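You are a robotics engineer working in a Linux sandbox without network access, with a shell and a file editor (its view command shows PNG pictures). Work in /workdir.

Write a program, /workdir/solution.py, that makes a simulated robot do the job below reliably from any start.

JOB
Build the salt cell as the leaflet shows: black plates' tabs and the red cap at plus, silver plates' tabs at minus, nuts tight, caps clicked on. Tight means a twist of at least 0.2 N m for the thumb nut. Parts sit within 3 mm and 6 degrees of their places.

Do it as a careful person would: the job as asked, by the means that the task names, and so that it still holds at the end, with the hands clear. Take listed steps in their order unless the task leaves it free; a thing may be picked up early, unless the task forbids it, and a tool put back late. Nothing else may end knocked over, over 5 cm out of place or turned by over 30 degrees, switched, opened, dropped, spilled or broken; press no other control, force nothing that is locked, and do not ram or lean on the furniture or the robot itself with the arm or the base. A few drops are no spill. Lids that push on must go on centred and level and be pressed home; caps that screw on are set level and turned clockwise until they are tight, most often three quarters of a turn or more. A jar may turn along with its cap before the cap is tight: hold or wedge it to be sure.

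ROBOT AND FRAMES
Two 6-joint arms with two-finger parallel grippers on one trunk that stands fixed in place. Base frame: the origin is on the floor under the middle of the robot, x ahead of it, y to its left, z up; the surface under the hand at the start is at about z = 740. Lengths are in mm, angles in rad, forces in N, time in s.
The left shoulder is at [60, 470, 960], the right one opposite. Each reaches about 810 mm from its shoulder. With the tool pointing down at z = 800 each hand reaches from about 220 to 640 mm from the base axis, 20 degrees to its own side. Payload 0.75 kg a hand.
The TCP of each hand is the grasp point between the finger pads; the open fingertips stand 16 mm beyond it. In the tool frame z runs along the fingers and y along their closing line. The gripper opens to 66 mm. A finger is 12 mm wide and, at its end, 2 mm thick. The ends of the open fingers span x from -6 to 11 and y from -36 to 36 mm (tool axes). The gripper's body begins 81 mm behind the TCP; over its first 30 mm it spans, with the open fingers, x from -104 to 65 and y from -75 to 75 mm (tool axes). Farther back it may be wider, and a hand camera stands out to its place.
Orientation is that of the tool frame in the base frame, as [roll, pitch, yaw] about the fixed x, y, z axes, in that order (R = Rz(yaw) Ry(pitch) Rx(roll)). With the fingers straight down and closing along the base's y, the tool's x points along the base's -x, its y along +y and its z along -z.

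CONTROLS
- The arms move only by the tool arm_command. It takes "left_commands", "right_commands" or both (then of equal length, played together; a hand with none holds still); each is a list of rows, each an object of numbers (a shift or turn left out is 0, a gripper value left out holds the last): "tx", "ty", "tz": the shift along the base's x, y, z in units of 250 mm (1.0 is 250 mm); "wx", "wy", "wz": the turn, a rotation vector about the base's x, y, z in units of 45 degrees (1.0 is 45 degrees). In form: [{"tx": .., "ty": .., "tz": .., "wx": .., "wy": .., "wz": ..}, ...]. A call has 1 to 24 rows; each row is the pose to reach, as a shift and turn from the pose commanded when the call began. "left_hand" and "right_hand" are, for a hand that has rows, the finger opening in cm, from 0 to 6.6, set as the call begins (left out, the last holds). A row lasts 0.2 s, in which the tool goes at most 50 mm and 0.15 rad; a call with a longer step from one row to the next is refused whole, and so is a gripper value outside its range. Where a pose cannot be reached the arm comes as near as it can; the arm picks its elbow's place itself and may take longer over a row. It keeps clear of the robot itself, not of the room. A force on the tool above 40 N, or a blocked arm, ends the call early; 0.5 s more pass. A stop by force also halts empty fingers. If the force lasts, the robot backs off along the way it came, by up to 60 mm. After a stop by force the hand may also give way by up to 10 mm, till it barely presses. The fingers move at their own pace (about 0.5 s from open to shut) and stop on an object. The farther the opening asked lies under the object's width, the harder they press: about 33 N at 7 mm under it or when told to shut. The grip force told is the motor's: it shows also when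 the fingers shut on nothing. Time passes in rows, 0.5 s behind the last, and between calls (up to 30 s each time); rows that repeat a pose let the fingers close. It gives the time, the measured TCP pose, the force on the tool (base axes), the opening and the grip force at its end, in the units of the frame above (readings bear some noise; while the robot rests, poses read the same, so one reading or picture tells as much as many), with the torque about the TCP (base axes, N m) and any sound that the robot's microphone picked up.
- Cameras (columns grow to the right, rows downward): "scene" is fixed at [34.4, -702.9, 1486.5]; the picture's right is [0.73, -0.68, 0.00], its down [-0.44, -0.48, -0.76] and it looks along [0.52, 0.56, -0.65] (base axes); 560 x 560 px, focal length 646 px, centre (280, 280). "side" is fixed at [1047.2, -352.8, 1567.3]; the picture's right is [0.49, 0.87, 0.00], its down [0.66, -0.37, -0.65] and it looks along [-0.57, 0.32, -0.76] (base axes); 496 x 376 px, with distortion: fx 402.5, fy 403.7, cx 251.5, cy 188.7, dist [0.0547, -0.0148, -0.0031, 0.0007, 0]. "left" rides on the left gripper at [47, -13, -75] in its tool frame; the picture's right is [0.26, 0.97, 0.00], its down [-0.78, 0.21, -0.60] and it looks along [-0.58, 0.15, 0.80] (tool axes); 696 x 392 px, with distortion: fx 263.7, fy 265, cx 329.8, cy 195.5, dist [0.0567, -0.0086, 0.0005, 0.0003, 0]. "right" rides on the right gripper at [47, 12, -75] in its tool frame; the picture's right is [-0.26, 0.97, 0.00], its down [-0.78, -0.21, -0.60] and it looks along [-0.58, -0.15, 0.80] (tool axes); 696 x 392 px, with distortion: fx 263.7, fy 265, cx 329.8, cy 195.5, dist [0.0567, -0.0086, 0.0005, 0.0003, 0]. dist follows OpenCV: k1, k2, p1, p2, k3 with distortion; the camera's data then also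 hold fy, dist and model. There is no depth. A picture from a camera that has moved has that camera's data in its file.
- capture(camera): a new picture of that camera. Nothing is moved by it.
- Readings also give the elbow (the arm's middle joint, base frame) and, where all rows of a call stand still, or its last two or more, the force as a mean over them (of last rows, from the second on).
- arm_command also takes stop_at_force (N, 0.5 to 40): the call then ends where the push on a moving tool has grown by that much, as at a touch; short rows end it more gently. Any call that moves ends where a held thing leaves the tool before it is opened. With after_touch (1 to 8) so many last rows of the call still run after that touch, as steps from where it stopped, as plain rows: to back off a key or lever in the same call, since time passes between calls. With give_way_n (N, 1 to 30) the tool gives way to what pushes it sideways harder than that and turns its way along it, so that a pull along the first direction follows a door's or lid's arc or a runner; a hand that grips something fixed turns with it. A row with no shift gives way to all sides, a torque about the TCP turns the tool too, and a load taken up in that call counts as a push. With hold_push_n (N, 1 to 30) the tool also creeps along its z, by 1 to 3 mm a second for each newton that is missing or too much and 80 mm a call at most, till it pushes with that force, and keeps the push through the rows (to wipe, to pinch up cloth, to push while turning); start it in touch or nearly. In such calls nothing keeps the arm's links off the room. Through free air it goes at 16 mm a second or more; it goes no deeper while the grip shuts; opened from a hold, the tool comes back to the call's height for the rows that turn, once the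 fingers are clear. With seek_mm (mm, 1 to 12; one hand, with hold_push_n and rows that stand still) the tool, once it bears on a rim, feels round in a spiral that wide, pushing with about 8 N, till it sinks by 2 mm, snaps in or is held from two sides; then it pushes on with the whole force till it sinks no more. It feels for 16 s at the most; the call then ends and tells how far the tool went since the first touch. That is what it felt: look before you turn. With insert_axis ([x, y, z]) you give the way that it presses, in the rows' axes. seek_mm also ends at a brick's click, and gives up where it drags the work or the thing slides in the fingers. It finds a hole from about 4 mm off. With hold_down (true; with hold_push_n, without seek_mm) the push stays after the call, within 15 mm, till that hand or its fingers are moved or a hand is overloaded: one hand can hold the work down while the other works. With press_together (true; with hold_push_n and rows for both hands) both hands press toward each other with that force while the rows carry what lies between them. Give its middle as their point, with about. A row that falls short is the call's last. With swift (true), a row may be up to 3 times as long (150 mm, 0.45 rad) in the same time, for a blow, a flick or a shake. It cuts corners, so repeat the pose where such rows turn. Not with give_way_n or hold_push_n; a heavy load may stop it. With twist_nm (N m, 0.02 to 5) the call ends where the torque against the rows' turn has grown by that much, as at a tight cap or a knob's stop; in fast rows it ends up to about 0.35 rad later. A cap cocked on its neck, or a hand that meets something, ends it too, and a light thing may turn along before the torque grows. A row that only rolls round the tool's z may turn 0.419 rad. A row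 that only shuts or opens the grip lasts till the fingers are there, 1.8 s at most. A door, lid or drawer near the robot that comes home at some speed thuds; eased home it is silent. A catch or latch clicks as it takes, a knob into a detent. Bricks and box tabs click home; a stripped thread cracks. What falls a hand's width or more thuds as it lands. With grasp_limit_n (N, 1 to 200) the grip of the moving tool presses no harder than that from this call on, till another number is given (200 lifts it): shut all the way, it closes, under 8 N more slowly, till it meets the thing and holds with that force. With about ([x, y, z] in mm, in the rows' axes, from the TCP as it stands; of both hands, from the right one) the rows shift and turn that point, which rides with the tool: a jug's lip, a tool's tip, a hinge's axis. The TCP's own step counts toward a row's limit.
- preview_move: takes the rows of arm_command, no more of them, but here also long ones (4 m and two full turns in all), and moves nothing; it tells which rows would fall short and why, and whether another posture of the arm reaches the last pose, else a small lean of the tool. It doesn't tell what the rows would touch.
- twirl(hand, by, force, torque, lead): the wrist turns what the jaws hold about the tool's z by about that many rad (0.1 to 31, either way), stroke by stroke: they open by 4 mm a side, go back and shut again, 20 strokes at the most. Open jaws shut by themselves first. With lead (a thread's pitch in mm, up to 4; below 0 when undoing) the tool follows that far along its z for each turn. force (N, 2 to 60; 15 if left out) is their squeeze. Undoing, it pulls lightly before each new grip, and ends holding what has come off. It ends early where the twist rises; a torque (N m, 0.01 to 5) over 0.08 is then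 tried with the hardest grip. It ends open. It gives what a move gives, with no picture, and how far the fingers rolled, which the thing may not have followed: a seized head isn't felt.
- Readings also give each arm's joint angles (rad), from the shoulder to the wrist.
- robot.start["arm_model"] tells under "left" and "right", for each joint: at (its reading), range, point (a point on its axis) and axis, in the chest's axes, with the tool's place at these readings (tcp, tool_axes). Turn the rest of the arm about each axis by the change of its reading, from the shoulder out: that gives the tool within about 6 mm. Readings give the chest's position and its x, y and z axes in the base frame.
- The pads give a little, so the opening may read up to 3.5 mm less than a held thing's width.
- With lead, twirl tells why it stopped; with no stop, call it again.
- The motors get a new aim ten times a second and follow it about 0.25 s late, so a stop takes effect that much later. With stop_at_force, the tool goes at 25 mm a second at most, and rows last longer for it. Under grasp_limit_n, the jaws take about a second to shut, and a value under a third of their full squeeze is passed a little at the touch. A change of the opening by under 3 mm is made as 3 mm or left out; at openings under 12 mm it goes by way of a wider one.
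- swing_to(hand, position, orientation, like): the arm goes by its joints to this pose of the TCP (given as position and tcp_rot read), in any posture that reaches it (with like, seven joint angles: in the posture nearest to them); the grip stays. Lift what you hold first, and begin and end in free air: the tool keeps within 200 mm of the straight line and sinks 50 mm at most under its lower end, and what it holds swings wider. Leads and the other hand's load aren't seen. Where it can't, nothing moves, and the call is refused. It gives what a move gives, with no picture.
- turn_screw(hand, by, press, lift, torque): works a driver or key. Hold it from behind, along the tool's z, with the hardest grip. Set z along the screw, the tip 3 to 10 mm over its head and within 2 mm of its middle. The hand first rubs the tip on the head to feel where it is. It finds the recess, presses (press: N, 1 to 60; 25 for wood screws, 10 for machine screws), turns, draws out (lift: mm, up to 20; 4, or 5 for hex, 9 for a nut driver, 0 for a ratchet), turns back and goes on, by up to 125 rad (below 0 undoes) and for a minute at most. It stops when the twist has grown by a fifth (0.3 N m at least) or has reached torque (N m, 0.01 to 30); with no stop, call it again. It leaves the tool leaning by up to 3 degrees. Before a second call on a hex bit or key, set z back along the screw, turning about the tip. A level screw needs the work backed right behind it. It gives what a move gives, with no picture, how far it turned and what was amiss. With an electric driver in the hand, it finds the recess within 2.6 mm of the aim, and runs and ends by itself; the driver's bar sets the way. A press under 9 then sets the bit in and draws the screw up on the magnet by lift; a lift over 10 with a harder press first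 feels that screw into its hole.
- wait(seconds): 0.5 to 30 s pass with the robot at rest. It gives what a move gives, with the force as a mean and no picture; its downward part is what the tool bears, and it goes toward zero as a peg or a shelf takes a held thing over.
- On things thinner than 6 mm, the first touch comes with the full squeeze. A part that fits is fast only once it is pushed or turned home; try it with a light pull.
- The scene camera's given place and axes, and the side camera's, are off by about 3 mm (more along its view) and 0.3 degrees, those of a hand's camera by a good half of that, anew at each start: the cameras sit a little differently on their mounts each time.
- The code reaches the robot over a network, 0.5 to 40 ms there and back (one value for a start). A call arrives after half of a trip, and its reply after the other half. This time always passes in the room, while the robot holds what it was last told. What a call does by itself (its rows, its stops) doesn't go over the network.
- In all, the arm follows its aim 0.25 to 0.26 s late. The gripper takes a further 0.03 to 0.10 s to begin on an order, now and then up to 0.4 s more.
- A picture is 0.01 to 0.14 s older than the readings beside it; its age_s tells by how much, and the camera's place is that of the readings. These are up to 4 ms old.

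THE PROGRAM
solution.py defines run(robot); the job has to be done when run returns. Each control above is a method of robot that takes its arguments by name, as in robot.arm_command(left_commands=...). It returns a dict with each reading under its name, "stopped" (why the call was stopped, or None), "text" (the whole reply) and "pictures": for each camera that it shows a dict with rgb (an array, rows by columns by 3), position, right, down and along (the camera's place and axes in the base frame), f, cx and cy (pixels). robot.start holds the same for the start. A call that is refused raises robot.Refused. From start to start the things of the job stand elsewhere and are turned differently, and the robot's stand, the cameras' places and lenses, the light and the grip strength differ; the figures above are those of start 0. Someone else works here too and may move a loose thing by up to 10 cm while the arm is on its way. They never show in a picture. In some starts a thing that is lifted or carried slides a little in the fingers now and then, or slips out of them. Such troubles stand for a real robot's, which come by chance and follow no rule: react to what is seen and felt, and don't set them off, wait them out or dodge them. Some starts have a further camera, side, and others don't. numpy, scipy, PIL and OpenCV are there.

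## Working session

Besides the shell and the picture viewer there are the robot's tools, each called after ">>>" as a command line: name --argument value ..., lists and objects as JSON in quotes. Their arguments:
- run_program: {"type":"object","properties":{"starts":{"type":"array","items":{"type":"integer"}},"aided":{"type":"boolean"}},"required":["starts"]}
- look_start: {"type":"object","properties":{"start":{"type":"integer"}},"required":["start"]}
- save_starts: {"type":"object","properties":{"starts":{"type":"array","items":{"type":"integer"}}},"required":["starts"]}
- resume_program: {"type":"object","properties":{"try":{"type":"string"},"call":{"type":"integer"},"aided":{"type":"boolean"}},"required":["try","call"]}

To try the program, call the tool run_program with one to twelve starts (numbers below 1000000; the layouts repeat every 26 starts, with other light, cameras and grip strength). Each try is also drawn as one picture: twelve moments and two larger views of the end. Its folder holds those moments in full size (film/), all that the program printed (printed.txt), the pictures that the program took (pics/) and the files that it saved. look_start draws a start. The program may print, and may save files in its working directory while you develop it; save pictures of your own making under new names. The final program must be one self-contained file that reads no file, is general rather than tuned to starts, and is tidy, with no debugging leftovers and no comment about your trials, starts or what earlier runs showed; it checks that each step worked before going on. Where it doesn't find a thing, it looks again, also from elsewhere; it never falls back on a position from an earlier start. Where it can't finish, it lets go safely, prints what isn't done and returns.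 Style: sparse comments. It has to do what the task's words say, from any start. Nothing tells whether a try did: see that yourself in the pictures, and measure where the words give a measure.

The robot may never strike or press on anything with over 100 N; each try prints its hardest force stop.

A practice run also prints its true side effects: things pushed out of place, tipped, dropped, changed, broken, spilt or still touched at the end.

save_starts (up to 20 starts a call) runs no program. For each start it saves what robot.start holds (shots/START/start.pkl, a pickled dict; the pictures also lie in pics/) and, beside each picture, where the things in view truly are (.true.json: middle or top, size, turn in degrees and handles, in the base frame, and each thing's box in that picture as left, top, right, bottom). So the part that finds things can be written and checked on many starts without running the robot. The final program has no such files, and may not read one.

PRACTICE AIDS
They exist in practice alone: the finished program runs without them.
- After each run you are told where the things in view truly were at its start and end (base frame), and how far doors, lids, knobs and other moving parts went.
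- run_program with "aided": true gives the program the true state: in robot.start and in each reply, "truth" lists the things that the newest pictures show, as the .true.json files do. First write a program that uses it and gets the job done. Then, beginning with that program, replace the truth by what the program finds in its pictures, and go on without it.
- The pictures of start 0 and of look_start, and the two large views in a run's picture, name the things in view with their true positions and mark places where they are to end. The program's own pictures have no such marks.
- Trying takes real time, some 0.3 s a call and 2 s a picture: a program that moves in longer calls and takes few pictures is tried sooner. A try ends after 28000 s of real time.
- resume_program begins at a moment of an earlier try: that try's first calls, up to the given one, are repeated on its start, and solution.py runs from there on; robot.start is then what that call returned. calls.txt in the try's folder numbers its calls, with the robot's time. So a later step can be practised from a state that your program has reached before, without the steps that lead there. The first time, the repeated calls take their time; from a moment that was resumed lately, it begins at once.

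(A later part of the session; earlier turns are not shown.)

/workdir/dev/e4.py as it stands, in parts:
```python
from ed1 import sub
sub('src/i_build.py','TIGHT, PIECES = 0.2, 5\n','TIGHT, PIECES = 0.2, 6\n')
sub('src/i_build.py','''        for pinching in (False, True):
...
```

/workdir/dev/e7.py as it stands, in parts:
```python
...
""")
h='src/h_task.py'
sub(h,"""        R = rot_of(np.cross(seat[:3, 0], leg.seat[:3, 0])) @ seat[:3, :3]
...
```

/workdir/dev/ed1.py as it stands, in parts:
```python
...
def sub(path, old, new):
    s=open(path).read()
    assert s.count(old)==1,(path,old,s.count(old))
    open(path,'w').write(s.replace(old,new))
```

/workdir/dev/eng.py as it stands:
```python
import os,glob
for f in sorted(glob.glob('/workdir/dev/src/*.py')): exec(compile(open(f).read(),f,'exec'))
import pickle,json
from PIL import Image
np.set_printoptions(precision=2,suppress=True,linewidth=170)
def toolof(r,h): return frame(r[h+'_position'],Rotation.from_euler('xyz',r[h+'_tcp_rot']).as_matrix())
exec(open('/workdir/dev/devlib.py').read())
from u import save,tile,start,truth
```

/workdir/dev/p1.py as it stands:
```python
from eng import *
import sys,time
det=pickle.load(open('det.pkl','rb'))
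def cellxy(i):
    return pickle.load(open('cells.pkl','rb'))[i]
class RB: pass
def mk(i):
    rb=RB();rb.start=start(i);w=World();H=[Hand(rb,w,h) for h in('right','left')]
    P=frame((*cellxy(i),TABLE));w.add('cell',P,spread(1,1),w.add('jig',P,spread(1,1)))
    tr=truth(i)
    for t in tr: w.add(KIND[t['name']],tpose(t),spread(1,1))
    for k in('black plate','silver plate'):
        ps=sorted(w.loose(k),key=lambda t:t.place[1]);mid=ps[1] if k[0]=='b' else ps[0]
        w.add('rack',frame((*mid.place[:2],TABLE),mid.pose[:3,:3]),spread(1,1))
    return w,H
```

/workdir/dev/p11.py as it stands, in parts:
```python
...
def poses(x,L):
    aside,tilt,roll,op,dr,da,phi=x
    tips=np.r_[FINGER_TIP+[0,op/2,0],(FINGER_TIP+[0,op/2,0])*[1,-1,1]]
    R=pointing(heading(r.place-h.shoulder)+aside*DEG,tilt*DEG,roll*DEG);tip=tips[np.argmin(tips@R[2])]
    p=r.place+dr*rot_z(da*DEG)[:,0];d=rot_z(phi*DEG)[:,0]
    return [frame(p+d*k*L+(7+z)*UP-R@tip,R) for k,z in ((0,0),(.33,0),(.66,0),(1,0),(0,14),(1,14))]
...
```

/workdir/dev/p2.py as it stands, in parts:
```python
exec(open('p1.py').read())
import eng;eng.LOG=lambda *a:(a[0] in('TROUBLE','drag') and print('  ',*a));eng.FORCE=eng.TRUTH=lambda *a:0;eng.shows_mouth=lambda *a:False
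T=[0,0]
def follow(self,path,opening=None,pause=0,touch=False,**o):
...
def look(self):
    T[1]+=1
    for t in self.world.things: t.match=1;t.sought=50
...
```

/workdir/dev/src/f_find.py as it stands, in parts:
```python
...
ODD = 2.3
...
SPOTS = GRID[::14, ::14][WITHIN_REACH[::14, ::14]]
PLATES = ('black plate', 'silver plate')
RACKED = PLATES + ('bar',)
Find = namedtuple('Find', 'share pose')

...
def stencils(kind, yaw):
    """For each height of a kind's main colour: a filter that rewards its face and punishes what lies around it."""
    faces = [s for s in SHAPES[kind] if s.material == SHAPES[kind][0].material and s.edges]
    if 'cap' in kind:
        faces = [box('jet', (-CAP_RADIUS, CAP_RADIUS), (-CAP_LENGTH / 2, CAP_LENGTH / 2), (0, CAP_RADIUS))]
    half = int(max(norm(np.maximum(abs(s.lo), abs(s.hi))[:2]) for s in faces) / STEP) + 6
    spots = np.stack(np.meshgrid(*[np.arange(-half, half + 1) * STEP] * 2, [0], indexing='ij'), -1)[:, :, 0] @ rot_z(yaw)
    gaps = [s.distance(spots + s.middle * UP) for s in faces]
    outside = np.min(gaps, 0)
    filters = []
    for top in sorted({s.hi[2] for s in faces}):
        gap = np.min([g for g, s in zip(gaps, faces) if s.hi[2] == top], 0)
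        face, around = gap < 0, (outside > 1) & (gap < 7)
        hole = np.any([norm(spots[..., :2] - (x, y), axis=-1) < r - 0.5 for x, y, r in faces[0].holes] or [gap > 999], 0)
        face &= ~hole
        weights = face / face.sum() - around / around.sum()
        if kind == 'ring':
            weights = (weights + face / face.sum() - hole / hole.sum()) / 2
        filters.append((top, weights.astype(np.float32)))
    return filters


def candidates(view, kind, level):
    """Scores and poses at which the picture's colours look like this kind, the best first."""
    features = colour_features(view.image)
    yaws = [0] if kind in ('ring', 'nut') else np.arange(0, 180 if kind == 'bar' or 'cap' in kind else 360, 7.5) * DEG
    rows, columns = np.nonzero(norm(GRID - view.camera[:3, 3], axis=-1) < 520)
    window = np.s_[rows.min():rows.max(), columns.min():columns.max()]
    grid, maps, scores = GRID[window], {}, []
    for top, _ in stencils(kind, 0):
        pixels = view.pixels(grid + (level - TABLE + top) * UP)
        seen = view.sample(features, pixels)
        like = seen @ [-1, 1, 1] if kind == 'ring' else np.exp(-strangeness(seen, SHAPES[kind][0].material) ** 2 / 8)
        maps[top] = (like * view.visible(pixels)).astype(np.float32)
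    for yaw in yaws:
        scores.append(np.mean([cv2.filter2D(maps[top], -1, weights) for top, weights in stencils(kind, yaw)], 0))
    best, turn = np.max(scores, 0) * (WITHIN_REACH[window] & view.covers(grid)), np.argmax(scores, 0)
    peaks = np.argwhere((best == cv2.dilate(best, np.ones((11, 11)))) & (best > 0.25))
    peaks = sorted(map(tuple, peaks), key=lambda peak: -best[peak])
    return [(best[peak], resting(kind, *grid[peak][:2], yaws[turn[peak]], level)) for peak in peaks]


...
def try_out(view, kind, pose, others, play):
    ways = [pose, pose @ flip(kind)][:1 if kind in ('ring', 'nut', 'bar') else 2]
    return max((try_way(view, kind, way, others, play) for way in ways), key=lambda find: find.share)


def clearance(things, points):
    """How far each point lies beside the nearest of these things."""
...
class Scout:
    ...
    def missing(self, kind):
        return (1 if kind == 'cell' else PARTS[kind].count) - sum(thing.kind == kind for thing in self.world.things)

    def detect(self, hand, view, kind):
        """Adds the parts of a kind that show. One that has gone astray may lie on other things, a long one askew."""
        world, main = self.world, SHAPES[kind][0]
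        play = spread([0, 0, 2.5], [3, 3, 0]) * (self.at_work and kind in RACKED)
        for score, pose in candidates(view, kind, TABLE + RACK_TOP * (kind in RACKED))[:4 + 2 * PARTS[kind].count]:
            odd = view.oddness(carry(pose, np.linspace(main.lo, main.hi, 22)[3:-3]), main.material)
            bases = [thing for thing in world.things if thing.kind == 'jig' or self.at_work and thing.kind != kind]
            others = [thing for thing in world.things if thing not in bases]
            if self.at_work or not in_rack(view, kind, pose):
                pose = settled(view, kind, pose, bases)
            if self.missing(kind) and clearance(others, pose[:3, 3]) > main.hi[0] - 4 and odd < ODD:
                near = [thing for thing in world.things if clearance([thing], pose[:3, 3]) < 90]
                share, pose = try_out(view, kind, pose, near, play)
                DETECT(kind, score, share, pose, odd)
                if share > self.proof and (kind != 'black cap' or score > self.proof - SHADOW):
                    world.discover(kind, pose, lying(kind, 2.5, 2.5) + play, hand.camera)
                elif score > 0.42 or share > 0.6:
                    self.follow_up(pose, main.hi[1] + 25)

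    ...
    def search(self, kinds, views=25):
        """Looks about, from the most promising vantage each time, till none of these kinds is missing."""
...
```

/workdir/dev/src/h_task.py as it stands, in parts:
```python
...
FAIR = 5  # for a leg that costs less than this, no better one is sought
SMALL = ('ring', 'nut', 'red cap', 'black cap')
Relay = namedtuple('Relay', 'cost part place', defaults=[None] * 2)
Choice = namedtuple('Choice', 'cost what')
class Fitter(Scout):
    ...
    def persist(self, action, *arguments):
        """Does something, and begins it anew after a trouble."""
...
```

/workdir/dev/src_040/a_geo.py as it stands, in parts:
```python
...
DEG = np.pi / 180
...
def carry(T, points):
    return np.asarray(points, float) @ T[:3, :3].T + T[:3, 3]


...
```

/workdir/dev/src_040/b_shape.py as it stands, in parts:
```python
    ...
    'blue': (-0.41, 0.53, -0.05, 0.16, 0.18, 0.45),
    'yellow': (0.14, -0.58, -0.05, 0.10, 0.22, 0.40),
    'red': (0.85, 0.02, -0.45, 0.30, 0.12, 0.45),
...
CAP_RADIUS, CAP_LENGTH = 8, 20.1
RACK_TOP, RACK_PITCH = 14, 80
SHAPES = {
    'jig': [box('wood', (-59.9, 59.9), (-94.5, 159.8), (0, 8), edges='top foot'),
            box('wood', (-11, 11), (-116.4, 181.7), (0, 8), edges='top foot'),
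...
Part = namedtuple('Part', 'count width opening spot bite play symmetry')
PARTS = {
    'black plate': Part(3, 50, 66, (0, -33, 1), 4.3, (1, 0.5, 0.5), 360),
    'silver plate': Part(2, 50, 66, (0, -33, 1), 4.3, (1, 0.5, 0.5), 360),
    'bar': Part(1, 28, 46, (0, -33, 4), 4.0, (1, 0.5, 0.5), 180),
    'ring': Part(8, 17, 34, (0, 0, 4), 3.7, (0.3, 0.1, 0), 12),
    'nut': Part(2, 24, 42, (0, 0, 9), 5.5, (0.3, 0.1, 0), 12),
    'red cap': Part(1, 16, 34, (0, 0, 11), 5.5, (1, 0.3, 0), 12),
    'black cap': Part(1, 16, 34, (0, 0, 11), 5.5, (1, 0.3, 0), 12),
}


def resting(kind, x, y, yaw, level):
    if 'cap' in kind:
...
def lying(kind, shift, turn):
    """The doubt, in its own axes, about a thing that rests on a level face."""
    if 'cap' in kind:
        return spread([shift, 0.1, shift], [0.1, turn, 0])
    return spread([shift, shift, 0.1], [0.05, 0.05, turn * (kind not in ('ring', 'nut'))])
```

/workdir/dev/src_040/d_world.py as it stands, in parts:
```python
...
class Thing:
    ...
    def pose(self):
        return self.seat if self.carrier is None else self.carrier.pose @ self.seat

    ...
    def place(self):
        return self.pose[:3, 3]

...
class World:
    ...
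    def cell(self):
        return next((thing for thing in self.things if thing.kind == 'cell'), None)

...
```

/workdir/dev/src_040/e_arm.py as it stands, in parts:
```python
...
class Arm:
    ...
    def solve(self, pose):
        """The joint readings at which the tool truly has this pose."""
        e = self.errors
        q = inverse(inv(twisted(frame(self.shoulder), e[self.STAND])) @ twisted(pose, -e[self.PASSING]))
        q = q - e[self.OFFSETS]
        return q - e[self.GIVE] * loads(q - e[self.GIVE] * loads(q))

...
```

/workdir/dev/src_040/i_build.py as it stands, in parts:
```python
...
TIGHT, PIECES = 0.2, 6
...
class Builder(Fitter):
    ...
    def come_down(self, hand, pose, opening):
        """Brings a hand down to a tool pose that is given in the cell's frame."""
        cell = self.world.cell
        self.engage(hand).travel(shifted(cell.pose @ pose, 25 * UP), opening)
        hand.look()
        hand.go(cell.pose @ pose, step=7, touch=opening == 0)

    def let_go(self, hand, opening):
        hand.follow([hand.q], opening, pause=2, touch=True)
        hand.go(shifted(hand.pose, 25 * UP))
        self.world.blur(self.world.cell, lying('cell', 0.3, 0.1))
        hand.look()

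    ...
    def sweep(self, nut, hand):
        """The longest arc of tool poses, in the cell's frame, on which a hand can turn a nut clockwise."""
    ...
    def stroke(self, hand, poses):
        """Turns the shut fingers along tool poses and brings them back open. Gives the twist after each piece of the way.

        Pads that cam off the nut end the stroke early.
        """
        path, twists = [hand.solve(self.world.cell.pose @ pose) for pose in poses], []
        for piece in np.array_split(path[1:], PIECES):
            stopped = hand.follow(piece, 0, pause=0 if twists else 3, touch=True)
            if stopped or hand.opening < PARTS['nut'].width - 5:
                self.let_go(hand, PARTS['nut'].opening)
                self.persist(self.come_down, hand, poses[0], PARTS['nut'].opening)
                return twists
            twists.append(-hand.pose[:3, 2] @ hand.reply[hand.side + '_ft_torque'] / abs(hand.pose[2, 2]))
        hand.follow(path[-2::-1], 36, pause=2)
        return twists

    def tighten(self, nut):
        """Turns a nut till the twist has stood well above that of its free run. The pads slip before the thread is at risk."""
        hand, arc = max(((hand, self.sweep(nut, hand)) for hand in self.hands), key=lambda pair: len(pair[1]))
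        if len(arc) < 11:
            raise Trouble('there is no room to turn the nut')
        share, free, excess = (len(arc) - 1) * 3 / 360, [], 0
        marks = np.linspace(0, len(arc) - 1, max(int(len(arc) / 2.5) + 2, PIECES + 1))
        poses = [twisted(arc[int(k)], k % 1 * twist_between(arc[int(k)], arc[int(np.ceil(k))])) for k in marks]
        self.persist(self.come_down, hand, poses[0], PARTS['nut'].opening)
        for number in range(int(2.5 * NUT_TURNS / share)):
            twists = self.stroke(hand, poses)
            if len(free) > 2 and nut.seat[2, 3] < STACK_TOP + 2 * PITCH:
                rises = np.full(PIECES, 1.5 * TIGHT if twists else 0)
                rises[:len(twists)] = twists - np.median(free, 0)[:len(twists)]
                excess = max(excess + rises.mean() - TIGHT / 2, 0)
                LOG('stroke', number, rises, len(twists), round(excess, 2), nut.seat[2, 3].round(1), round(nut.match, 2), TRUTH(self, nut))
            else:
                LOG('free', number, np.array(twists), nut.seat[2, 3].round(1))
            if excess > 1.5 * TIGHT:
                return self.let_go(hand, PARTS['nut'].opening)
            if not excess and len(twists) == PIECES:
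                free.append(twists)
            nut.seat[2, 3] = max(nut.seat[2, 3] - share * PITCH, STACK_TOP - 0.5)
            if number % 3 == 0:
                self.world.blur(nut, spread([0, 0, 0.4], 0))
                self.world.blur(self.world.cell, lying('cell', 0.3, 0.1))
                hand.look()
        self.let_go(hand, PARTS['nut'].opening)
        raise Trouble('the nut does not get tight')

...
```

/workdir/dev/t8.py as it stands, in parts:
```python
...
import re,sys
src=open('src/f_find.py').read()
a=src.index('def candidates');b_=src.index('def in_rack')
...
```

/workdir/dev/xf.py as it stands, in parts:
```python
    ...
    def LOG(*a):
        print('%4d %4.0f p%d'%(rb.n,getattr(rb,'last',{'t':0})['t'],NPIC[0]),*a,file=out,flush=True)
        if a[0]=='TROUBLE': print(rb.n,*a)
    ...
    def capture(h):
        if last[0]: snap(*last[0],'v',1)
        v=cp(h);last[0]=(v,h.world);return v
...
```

View /workdir/v/a.png

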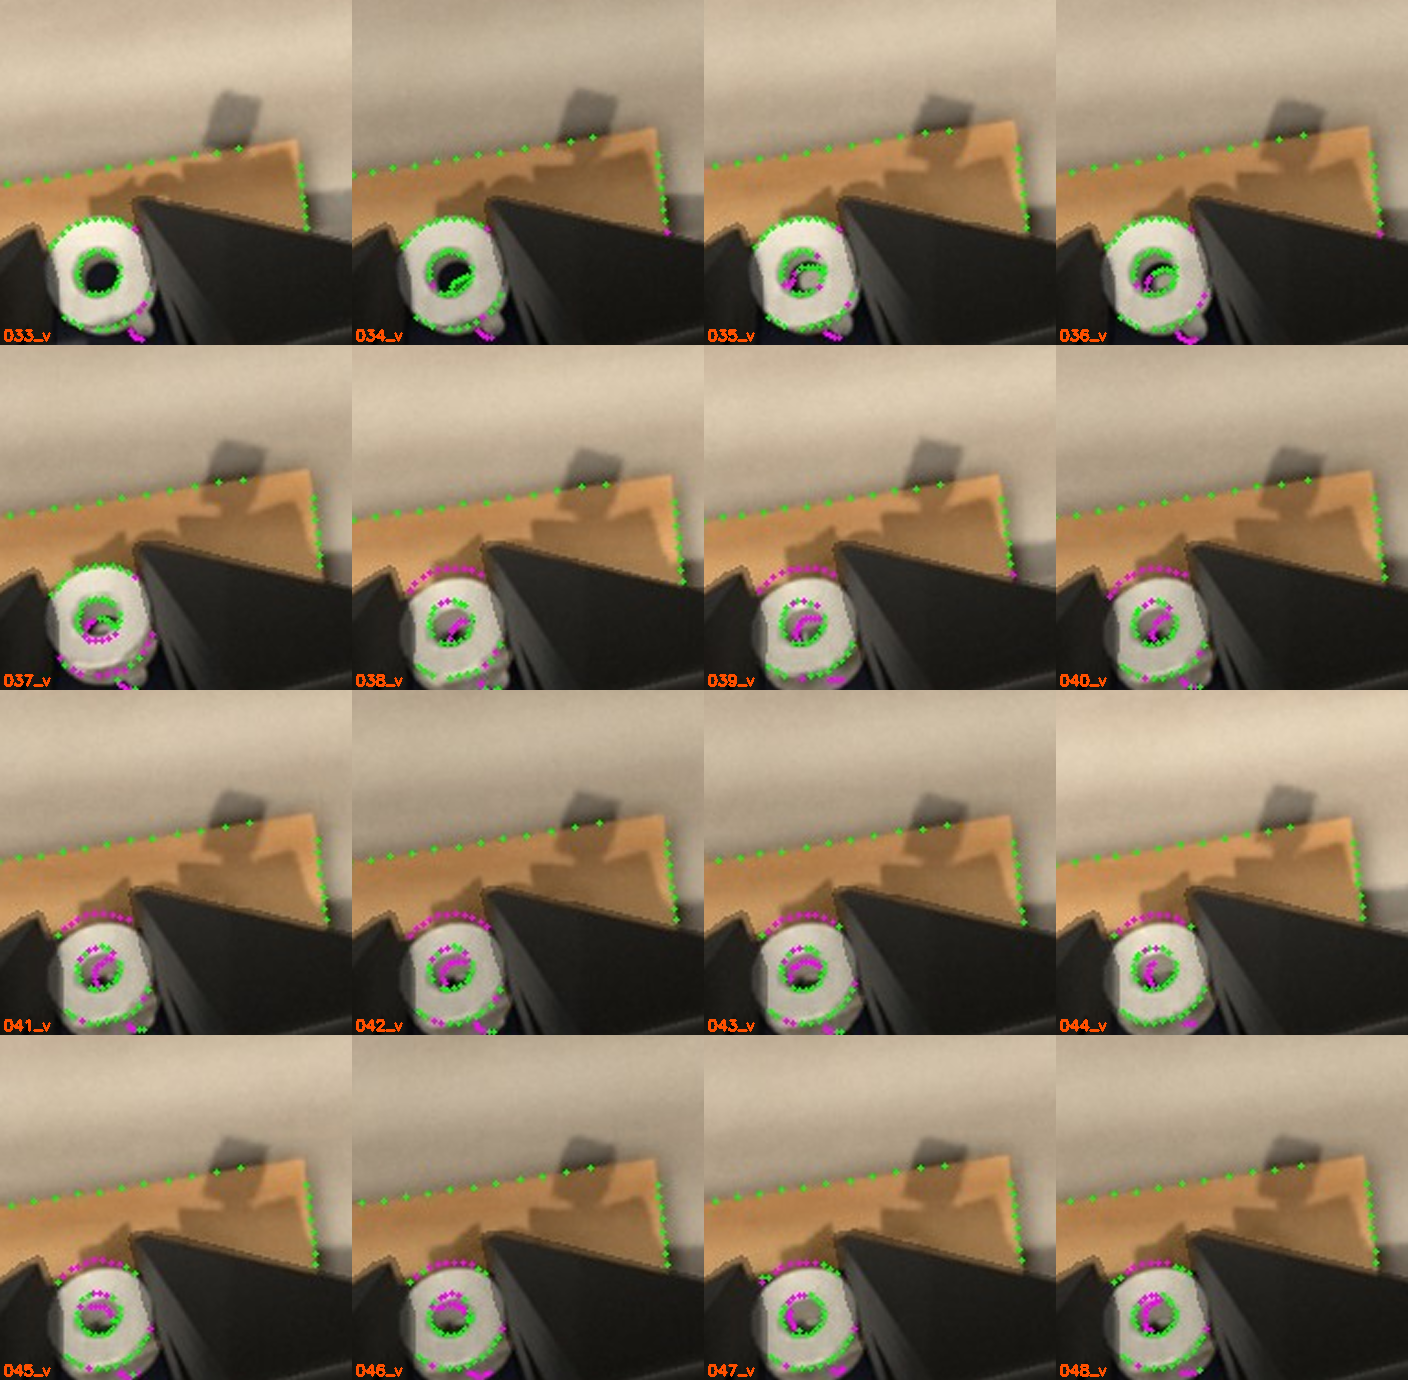

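```bash
cd /workdir/runs; for r in 042_start45 042_start27; do echo $r; grep -E " (stroke) " $r/log.txt | awk '{$2="";$3="";print}' | cut -c1-100 | awk '{n[NR]=$0} END{for(i=1;i<=NR;i++) print n[i]}' | grep -n "" | awk -F: '{print $2}' | tail -n +1 | awk 'NR%1==0' | sed -n '1,200p' | awk '{ if ($(NF-3)>0 || NR%4==0) print }' ; done; sed -n 420,428p 042_start45/calls.txt | cut -c1-250
```

```text
042_start45
682   stroke 34 [0.08 0.3 0.3 0.3 0.3 0.3 ] 1 0.16 79.4 0.97 56.0
689   stroke 35 [ 0.03 -0.01 0.03 0. -0.12 -0.01] 6 0.05 79.3 0.97 56.0
704   stroke 37 [0.18 0.05 0.13 0.14 0.07 0.09] 6 0.01 79.1 0.99 -22.0
711   stroke 38 [-0.04 0.04 0.09 -0.04 0.04 -0.07] 6 0 79.0 0.99 -22.0
740   stroke 42 [-0.04 0.04 -0.07 -0.09 -0.16 -0.06] 6 0 78.7 0.95 -157.0
770   stroke 46 [-0.07 -0.04 -0.12 0. 0.02 -0.05] 6 0 78.1 0.98 -67.0
799   stroke 50 [-0.05 -0. 0.05 0.05 0.04 0.1 ] 6 0 77.6 0.98 157.0
814   stroke 52 [0.15 0.1 0.13 0.1 0.34 0.3 ] 6 0.09 77.8 0.99 34.0
821   stroke 53 [0.2 0.28 0.21 0.16 0.04 0.12] 6 0.16 77.7 0.99 34.0
828   stroke 54 [0.27 0.24 0.24 0.21 0.13 0.14] 6 0.26 77.6 0.99 34.0
836   stroke 55 [0.34 0.33 0.38 0.43 0.33 0.21] 6 0.5 77.8 1.0 12.0
971   stroke 14 [ 0.05 -0.04 -0.08 -0.04 0.01 0.02] 6 0 79.2 0.99 171.0
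1000   stroke 18 [-0.01 -0.06 -0.04 0.11 0.15 0.06] 6 0 78.2 0.98 -99.0
1030   stroke 22 [-0.08 -0.01 -0.07 -0.06 -0.01 0.14] 6 0 77.2 0.99 80.0
1037   stroke 23 [-0.06 -0.03 0.04 0.09 0.22 0.37] 6 0.01 77.5 0.99 80.0
1044   stroke 24 [0.47 0.31 0.18 0.34 0.48 0.27] 6 0.25 77.5 0.99 80.0
1052   stroke 25 [0.36 0.26 0.1 0.25 0.5 0.46] 6 0.47 76.8 0.97 -117.0
042_start27
701   stroke 29 [ 0.01 -0.08 -0.02 0.16 -0.05 0.12] 6 0 79.5 0.95 114.0
730   stroke 33 [-0.07 -0.05 -0.06 0.21 -0.05 -0.11] 6 0 79.0 0.93 -21.0
760   stroke 37 [-0.11 -0.1 -0.1 -0.14 -0.01 -0.09] 6 0 78.4 0.95 68.0
789   stroke 41 [ 0.03 -0.03 -0.04 -0.09 -0.15 -0.01] 6 0 77.8 0.93 -67.0
818   stroke 45 [-0.14 -0.1 -0.18 -0.06 -0.06 -0.06] 6 0 77.5 0.94 158.0
848   stroke 49 [0.14 0.02 0.07 0.18 0.2 0.36] 6 0.06 77.4 0.91 -100.0
855   stroke 50 [ 0.18 0.18 0.05 0.06 -0. 0.3 ] 6 0.09 77.5 0.91 -100.0
862   stroke 51 [0.21 0.2 0.19 0.03 0.02 0.26] 6 0.14 77.5 0.91 -100.0
870   stroke 52 [0.31 0.24 0.1 0.11 0.04 0.32] 6 0.23 77.4 0.95 -113.0
877   stroke 53 [ 0.2 0.2 0.12 0.08 -0.01 0.18] 6 0.26 77.5 0.95 -113.0
884   stroke 54 [ 0.23 0.18 0.1 0.13 -0.01 0.17] 6 0.29 77.5 0.95 -113.0
892   stroke 55 [ 0.23 0.2 0.14 0.11 -0. 0.18] 6 0.33 77.3 0.95 -115.0
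1008   stroke 11 [ 0.01 -0.03 0.01 -0.06 0.02 0.03] 6 0 79.5 0.99 -149.0
1037   stroke 15 [-0.1 -0.09 -0.03 0.04 -0.04 -0.05] 6 0 78.6 1.0 -59.0
1067   stroke 19 [ 0.03 0. -0.02 -0.01 -0.03 0.04] 6 0 77.4 0.99 121.0
1096   stroke 23 [0.04 0.17 0.26 0.34 0.34 0.24] 6 0.13 77.5 0.96 -149.0
1103   stroke 24 [0.38 0.3 0.05 0.37 0.46 0.23] 6 0.33 77.5 0.96 -149.0
420 740.1 s arm_command
421 742.2 s arm_command
422 742.2 s capture
423 743.9 s arm_command
424 745.8 s arm_command
425 746.5 s arm_command
426 748.8 s arm_command
427 750.3 s arm_command
428 750.3 s capture
```

```bash
cd /workdir/dev; cat > n1.py <<'EOF'
import re,glob,sys,numpy as np
np.set_printoptions(precision=2,suppress=True,linewidth=170)
def nuts(d):
    out=[];cur=None
    for l in open(d+'/log.txt'):
        if 'confirm nut' in l: cur=[];out.append(cur)
        m=re.search(r'stroke (\d+) \[(.*?)\] (\d) (\S+) (\S+) (\S+) (\S+)',l)
        if m: cur.append((int(m[1]),np.array(m[2].split(),float),int(m[3]),float(m[4]),float(m[7]) if m[7]!='None' else np.nan))
    return [o for o in out if o]
for d in sorted(sum([glob.glob('../runs/'+g) for g in sys.argv[1:]],[])):
    for k,S in enumerate(nuts(d)):
        Y={s[0]:s[4] for s in S if s[0]%3==1}   # yaw before this stroke
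        ks=sorted(Y)
        if len(ks)<3: print(d[8:],k,'few');continue
        c=np.arange(30,166,.25);err=sum(abs((Y[b]-Y[a]+3*c+180)%360-180) for a,b in list(zip(ks,ks[1:]))[:max(1,len(ks)-3)])
        piece=None
        calls=len(S);cands=c[err<err.min()+1];n0=S[0][0];step=cands[np.argmin(abs(cands-360*5.3/ (S[-1][0]-1)))]
        n=ks[0];lost={a:round(((Y[a]-Y[n]+(a-n)*step)+20)%360-20) for a in ks}
        first=next((i for i in range(len(S)) if all(s[3]>0 for s in S[i:])),len(S)-1)
        print(d[8:],k,'S %.0f'%step,'lost',{a:v for a,v in lost.items() if abs(v)>3})
        for s in S[max(first-2,0):first+2]: print('       ',s[0],s[1],s[2])
EOF
python n1.py '042_start27' '042_start32' '042_start45' 042_start20 042_start40 042_start31
```

```text
042_start20 0 few
042_start20 1 S 159 lost {13: 9, 16: 288}
        11 [-0.04 -0.06  0.02  0.04 -0.01 -0.01] 6
        12 [-0.09  0.03  0.    0.13  0.01 -0.09] 6
        13 [-0.03  0.22  0.13  0.21  0.29  0.08] 6
        14 [0.19 0.2  0.45 0.15 0.31 0.22] 6
042_start27 0 S 45 lost {49: 11, 52: 133, 55: 266}
        47 [0.03 0.06 0.02 0.04 0.04 0.03] 6
        48 [0.   0.06 0.03 0.06 0.14 0.31] 6
        49 [0.14 0.02 0.07 0.18 0.2  0.36] 6
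        50 [ 0.18  0.18  0.05  0.06 -0.    0.3 ] 6
042_start27 1 S 90 lost {}
        21 [-0.05  0.01  0.02  0.01  0.03  0.  ] 6
        22 [-0.04 -0.12  0.04 -0.04  0.02  0.03] 6
        23 [0.04 0.17 0.26 0.34 0.34 0.24] 6
        24 [0.38 0.3  0.05 0.37 0.46 0.23] 6
042_start31 0 S 104 lost {16: -4, 19: -10}
        18 [ 0.04 -0.08  0.01  0.04 -0.06 -0.13] 6
        19 [ 0.02  0.03  0.08  0.   -0.06  0.17] 6
        20 [0.18 0.11 0.24 0.43 0.62 0.51] 6
        21 [0.37 0.05 0.51 0.17 0.26 0.6 ] 6
042_start31 1 S 151 lost {13: -12}
        12 [ 0.02 -0.03 -0.03 -0.07 -0.11  0.03] 6
        13 [-0.04  0.04  0.    0.    0.16  0.22] 6
        14 [0.49 0.3  0.48 0.2  0.58 0.21] 6
        15 [0.11 0.34 0.55 0.25 0.4  0.22] 6
042_start32 0 S 45 lost {49: 24}
        46 [ 0.11  0.   -0.03 -0.1   0.13 -0.03] 6
        47 [ 0.01  0.02 -0.02  0.03  0.2   0.16] 6
        48 [0.27 0.29 0.44 0.3  0.41 0.23] 6
        49 [0.09 0.05 0.34 0.35 0.28 0.27] 6
042_start32 1 S 90 lost {25: 86}
        21 [-0.06  0.01 -0.08 -0.13 -0.01 -0.07] 6
        22 [-0.07 -0.03  0.1  -0.05  0.09  0.  ] 6
        23 [ 0.08 -0.01 -0.04  0.17  0.23  0.47] 6
        24 [0.14 0.01 0.34 0.31 0.16 0.06] 6
042_start40 0 S 134 lost {}
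        14 [0.02 0.03 0.05 0.11 0.03 0.07] 6
        15 [-0.04  0.01  0.03  0.13  0.11  0.14] 6
        16 [0.31 0.18 0.23 0.38 0.63 0.49] 6
        17 [0.45 0.4  0.11 0.55 0.04 0.45] 6
042_start40 1 few
042_start45 0 S 45 lost {34: 42, 37: 99, 40: 99, 43: 99, 46: 99, 49: 98, 52: 110, 55: 223}
        50 [-0.05 -0.    0.05  0.05  0.04  0.1 ] 6
        51 [0.13 0.04 0.05 0.03 0.16 0.19] 6
        52 [0.15 0.1  0.13 0.1  0.34 0.3 ] 6
        53 [0.2  0.28 0.21 0.16 0.04 0.12] 6
042_start45 1 S 90 lost {25: 72}
        21 [-0.05 -0.11 -0.02 -0.05  0.03 -0.09] 6
        22 [-0.08 -0.01 -0.07 -0.06 -0.01  0.14] 6
        23 [-0.06 -0.03  0.04  0.09  0.22  0.37] 6
        24 [0.47 0.31 0.18 0.34 0.48 0.27] 6
```

```bash
cd /workdir/dev; cat > e8.py <<'EOF'
from ed1 import sub
sub('src/b_shape.py',"'yellow': (0.14, -0.58, -0.05, 0.10, 0.22, 0.40),","'yellow': (0.08, -0.43, 0.00, 0.065, 0.18, 0.40),")
sub('src/b_shape.py',"RACK_TOP, RACK_PITCH = 14, 80\n","RACK_TOP, RACK_PITCH = 14, 80\nJIG_BOLTS = [(0, -106, 8), (0, 171, 8)]\n")
f='src/f_find.py'
sub(f,"""        if kind == 'ring':
            weights""","""        if kind in ROUND:
            weights""")
sub(f,"yaws = [0] if kind in ('ring', 'nut') else","yaws = [0] if kind in ROUND else")
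sub(f,"[:1 if kind in ('ring', 'nut', 'bar') else 2]","[:1 if kind in (*ROUND, 'bar') else 2]")
sub('src/b_shape.py',"turn * (kind not in ('ring', 'nut'))","turn * (kind not in ROUND)")
sub('src/b_shape.py',"""    'black cap': Part(1, 16, 34, (0, 0, 11), 5.5, (1, 0.3, 0), 12),
}
""","""    'black cap': Part(1, 16, 34, (0, 0, 11), 5.5, (1, 0.3, 0), 12),
}
PLATES, ROUND = ('black plate', 'silver plate'), ('ring', 'nut')
RACKED, SMALL = PLATES + ('bar',), ROUND + ('red cap', 'black cap')
""")
sub(f,"""PLATES = ('black plate', 'silver plate')
RACKED = PLATES + ('bar',)
""","")
sub('src/h_task.py',"SMALL = ('ring', 'nut', 'red cap', 'black cap')\n","")
sub(f,"(best > 0.25))","(best > 0.22))")
sub(f,"""            if self.missing(kind) and clearance(others, pose[:3, 3]) > main.hi[0] - 4 and odd < ODD:
""","""            if kind == 'nut' and norm(carry(world.cell.pose, JIG_BOLTS) - pose[:3, 3], axis=1).min() < 20:
                continue
            if self.missing(kind) and clearance(others, pose[:3, 3]) > main.hi[0] - 4 and odd < ODD:
""")
b='src/i_build.py'
sub(b,"""        Pads that cam off the nut end the stroke early.
""","""        A stop ends the stroke early. Pads that cam off the nut count as a twist beyond measure for the rest of it.
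""")
sub(b,"""            if stopped or hand.opening < PARTS['nut'].width - 5:
                self.let_go(hand, PARTS['nut'].opening)
                self.persist(self.come_down, hand, poses[0], PARTS['nut'].opening)
                return twists
""","""            empty = 'left the tool' in (stopped or '') or hand.opening < PARTS['nut'].width - 5
            if stopped or empty:
                self.let_go(hand, PARTS['nut'].opening)
                self.persist(self.come_down, hand, poses[0], PARTS['nut'].opening)
                return twists + [np.inf] * (PIECES - len(twists)) * bool(twists and empty)
""")
sub(b,"""                rises = np.full(PIECES, 1.5 * TIGHT if twists else 0)
                rises[:len(twists)] = twists - np.median(free, 0)[:len(twists)]
                excess = max(excess + rises.mean() - TIGHT / 2, 0)
""","""                rises = np.minimum(twists - np.median(free, 0)[:len(twists)], 2 * TIGHT)
                excess = max(excess + np.sum(rises - TIGHT / 2) / PIECES, 0)
""")
sub(b,"if not excess and len(twists) == PIECES:","if not excess and np.isfinite(twists).sum() == PIECES:")
EOF
python e8.py
cat > xn.py <<'EOF'
_tighten=Builder.tighten
def tighten(b,nut):
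    _tighten(b,nut)
    try: probe(b,nut)
    except Trouble as t: LOG('PROBE failed',t)
def probe(b,nut):
    hand,arc=max(((h,b.sweep(nut,h)) for h in b.hands),key=lambda p:len(p[1]))
    mid=len(arc)//2;arc=arc[max(mid-10,0):mid+11];S=3*(len(arc)-1);cell=b.world.cell
    def yaw():
        r=b.robot.rb.capture(camera=hand.side);b.robot.n+=1
        ts=[t for t in r['truth'] if 'nut' in t['name'] and norm(np.array(t['centre'][:2])-nut.place[:2])<15]
        return ts[0]['yaw'] if ts else np.nan
    def past(): return (y0-yaw()+180)%360-180
    def stroke(P,limit,back=True):
        path=[hand.solve(cell.pose@p) for p in P[::2]]
        s=hand.follow(path[1:],0,pause=7,touch=True,grasp_limit_n=limit)
        if s: b.let_go(hand,42);b.come_down(hand,P[0] if back else P[-1],42)
        elif back: hand.follow(path[-2::-1],36,pause=2,grasp_limit_n=200)
        else: hand.follow([hand.q],36,pause=2,touch=True,grasp_limit_n=200)
    def undo(by):
        hand.follow([hand.solve(cell.pose@p) for p in arc[::2]][1:],36)
        for i in range(5):
            stroke(arc[::-1],200)
            if past()<-by: break
        hand.follow([hand.solve(cell.pose@p) for p in arc[::-2]][1:],36);hand.look()
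    b.come_down(hand,arc[0],42);y0=yaw()
    undo(70);out=[past()]
    for limit in (5,12):
        for i in range(5):
            a=past() if i else out[-1];stroke(arc,limit)
            if past()-a<6: break
        out.append(past())
    LOG('PROBE',hand.side,'S',S,'tilt %.0f'%(np.arccos(-hand.pose[2,2])/DEG),'undone, 5 N, 12 N:',np.array(out))
    print('PROBE',np.array(out))
    undo(50)
    for n in range(4):
        path=[hand.solve(cell.pose@p) for p in arc[::2]];row=[];s=None
        for k,q in enumerate(path[1:]):
            s=hand.follow([q],0,pause=0 if k else 3,touch=True)
            if s: break
            t=-hand.pose[:3,2]@hand.reply[hand.side+'_ft_torque']/abs(hand.pose[2,2]);row.append('%.0f:%.2f'%(past(),t))
        LOG('RAMP',*row)
        if s: b.let_go(hand,42);b.come_down(hand,arc[0],42)
        else: hand.follow(path[-2::-1],36,pause=2)
        if n and len(row)>3 and float(row[-1].split(':')[0])-float(row[0].split(':')[0])<12: break
    b.let_go(hand,42)
Builder.tighten=tighten
EOF
sh mk.sh xh2.py xn.py xf.py; export OMP_NUM_THREADS=1; sed -i 's/return twists$/return twists/' p2.py; timeout 500 python p2.py 1 20 2>&1 | tail -5
```

```text
                              ~~~~~~~~~~~~~~~^^^^^^^^^^^^
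  File "/workdir/dev/src/f_find.py", line 84, in faces_wrong_way
    facing = unit(view.camera[:3, 3] - cap.place) @ cap.pose[:3, 2]
                  ^^^^^^^^^^^
AttributeError: 'NoneType' object has no attribute 'camera'
```

```bash
cd /workdir/dev; sed -i 's/eng.shows_mouth=/eng.faces_wrong_way=/' p2.py; export OMP_NUM_THREADS=1; timeout 500 python p2.py 1 20 2>&1 | tail -5
```

```text
   left black plate [682. 225.]->[ 330. -140.] cost 13.5 tilt 30 under [ 0.63  0.52  1.11 -1.27] [ 1.22  0.14  0.49 -0.24] t 19
   right black plate [ 330. -140.]->[600. -50.] cost 11.9 tilt 42 top [ 1.23 -0.51  1.51 -0.75] [0.74 0.78 0.98 1.61] t 40
1 robot s 1501 looks 153 picks 28 cpu 30
20 robot s 1189 looks 132 picks 26 cpu 23
```

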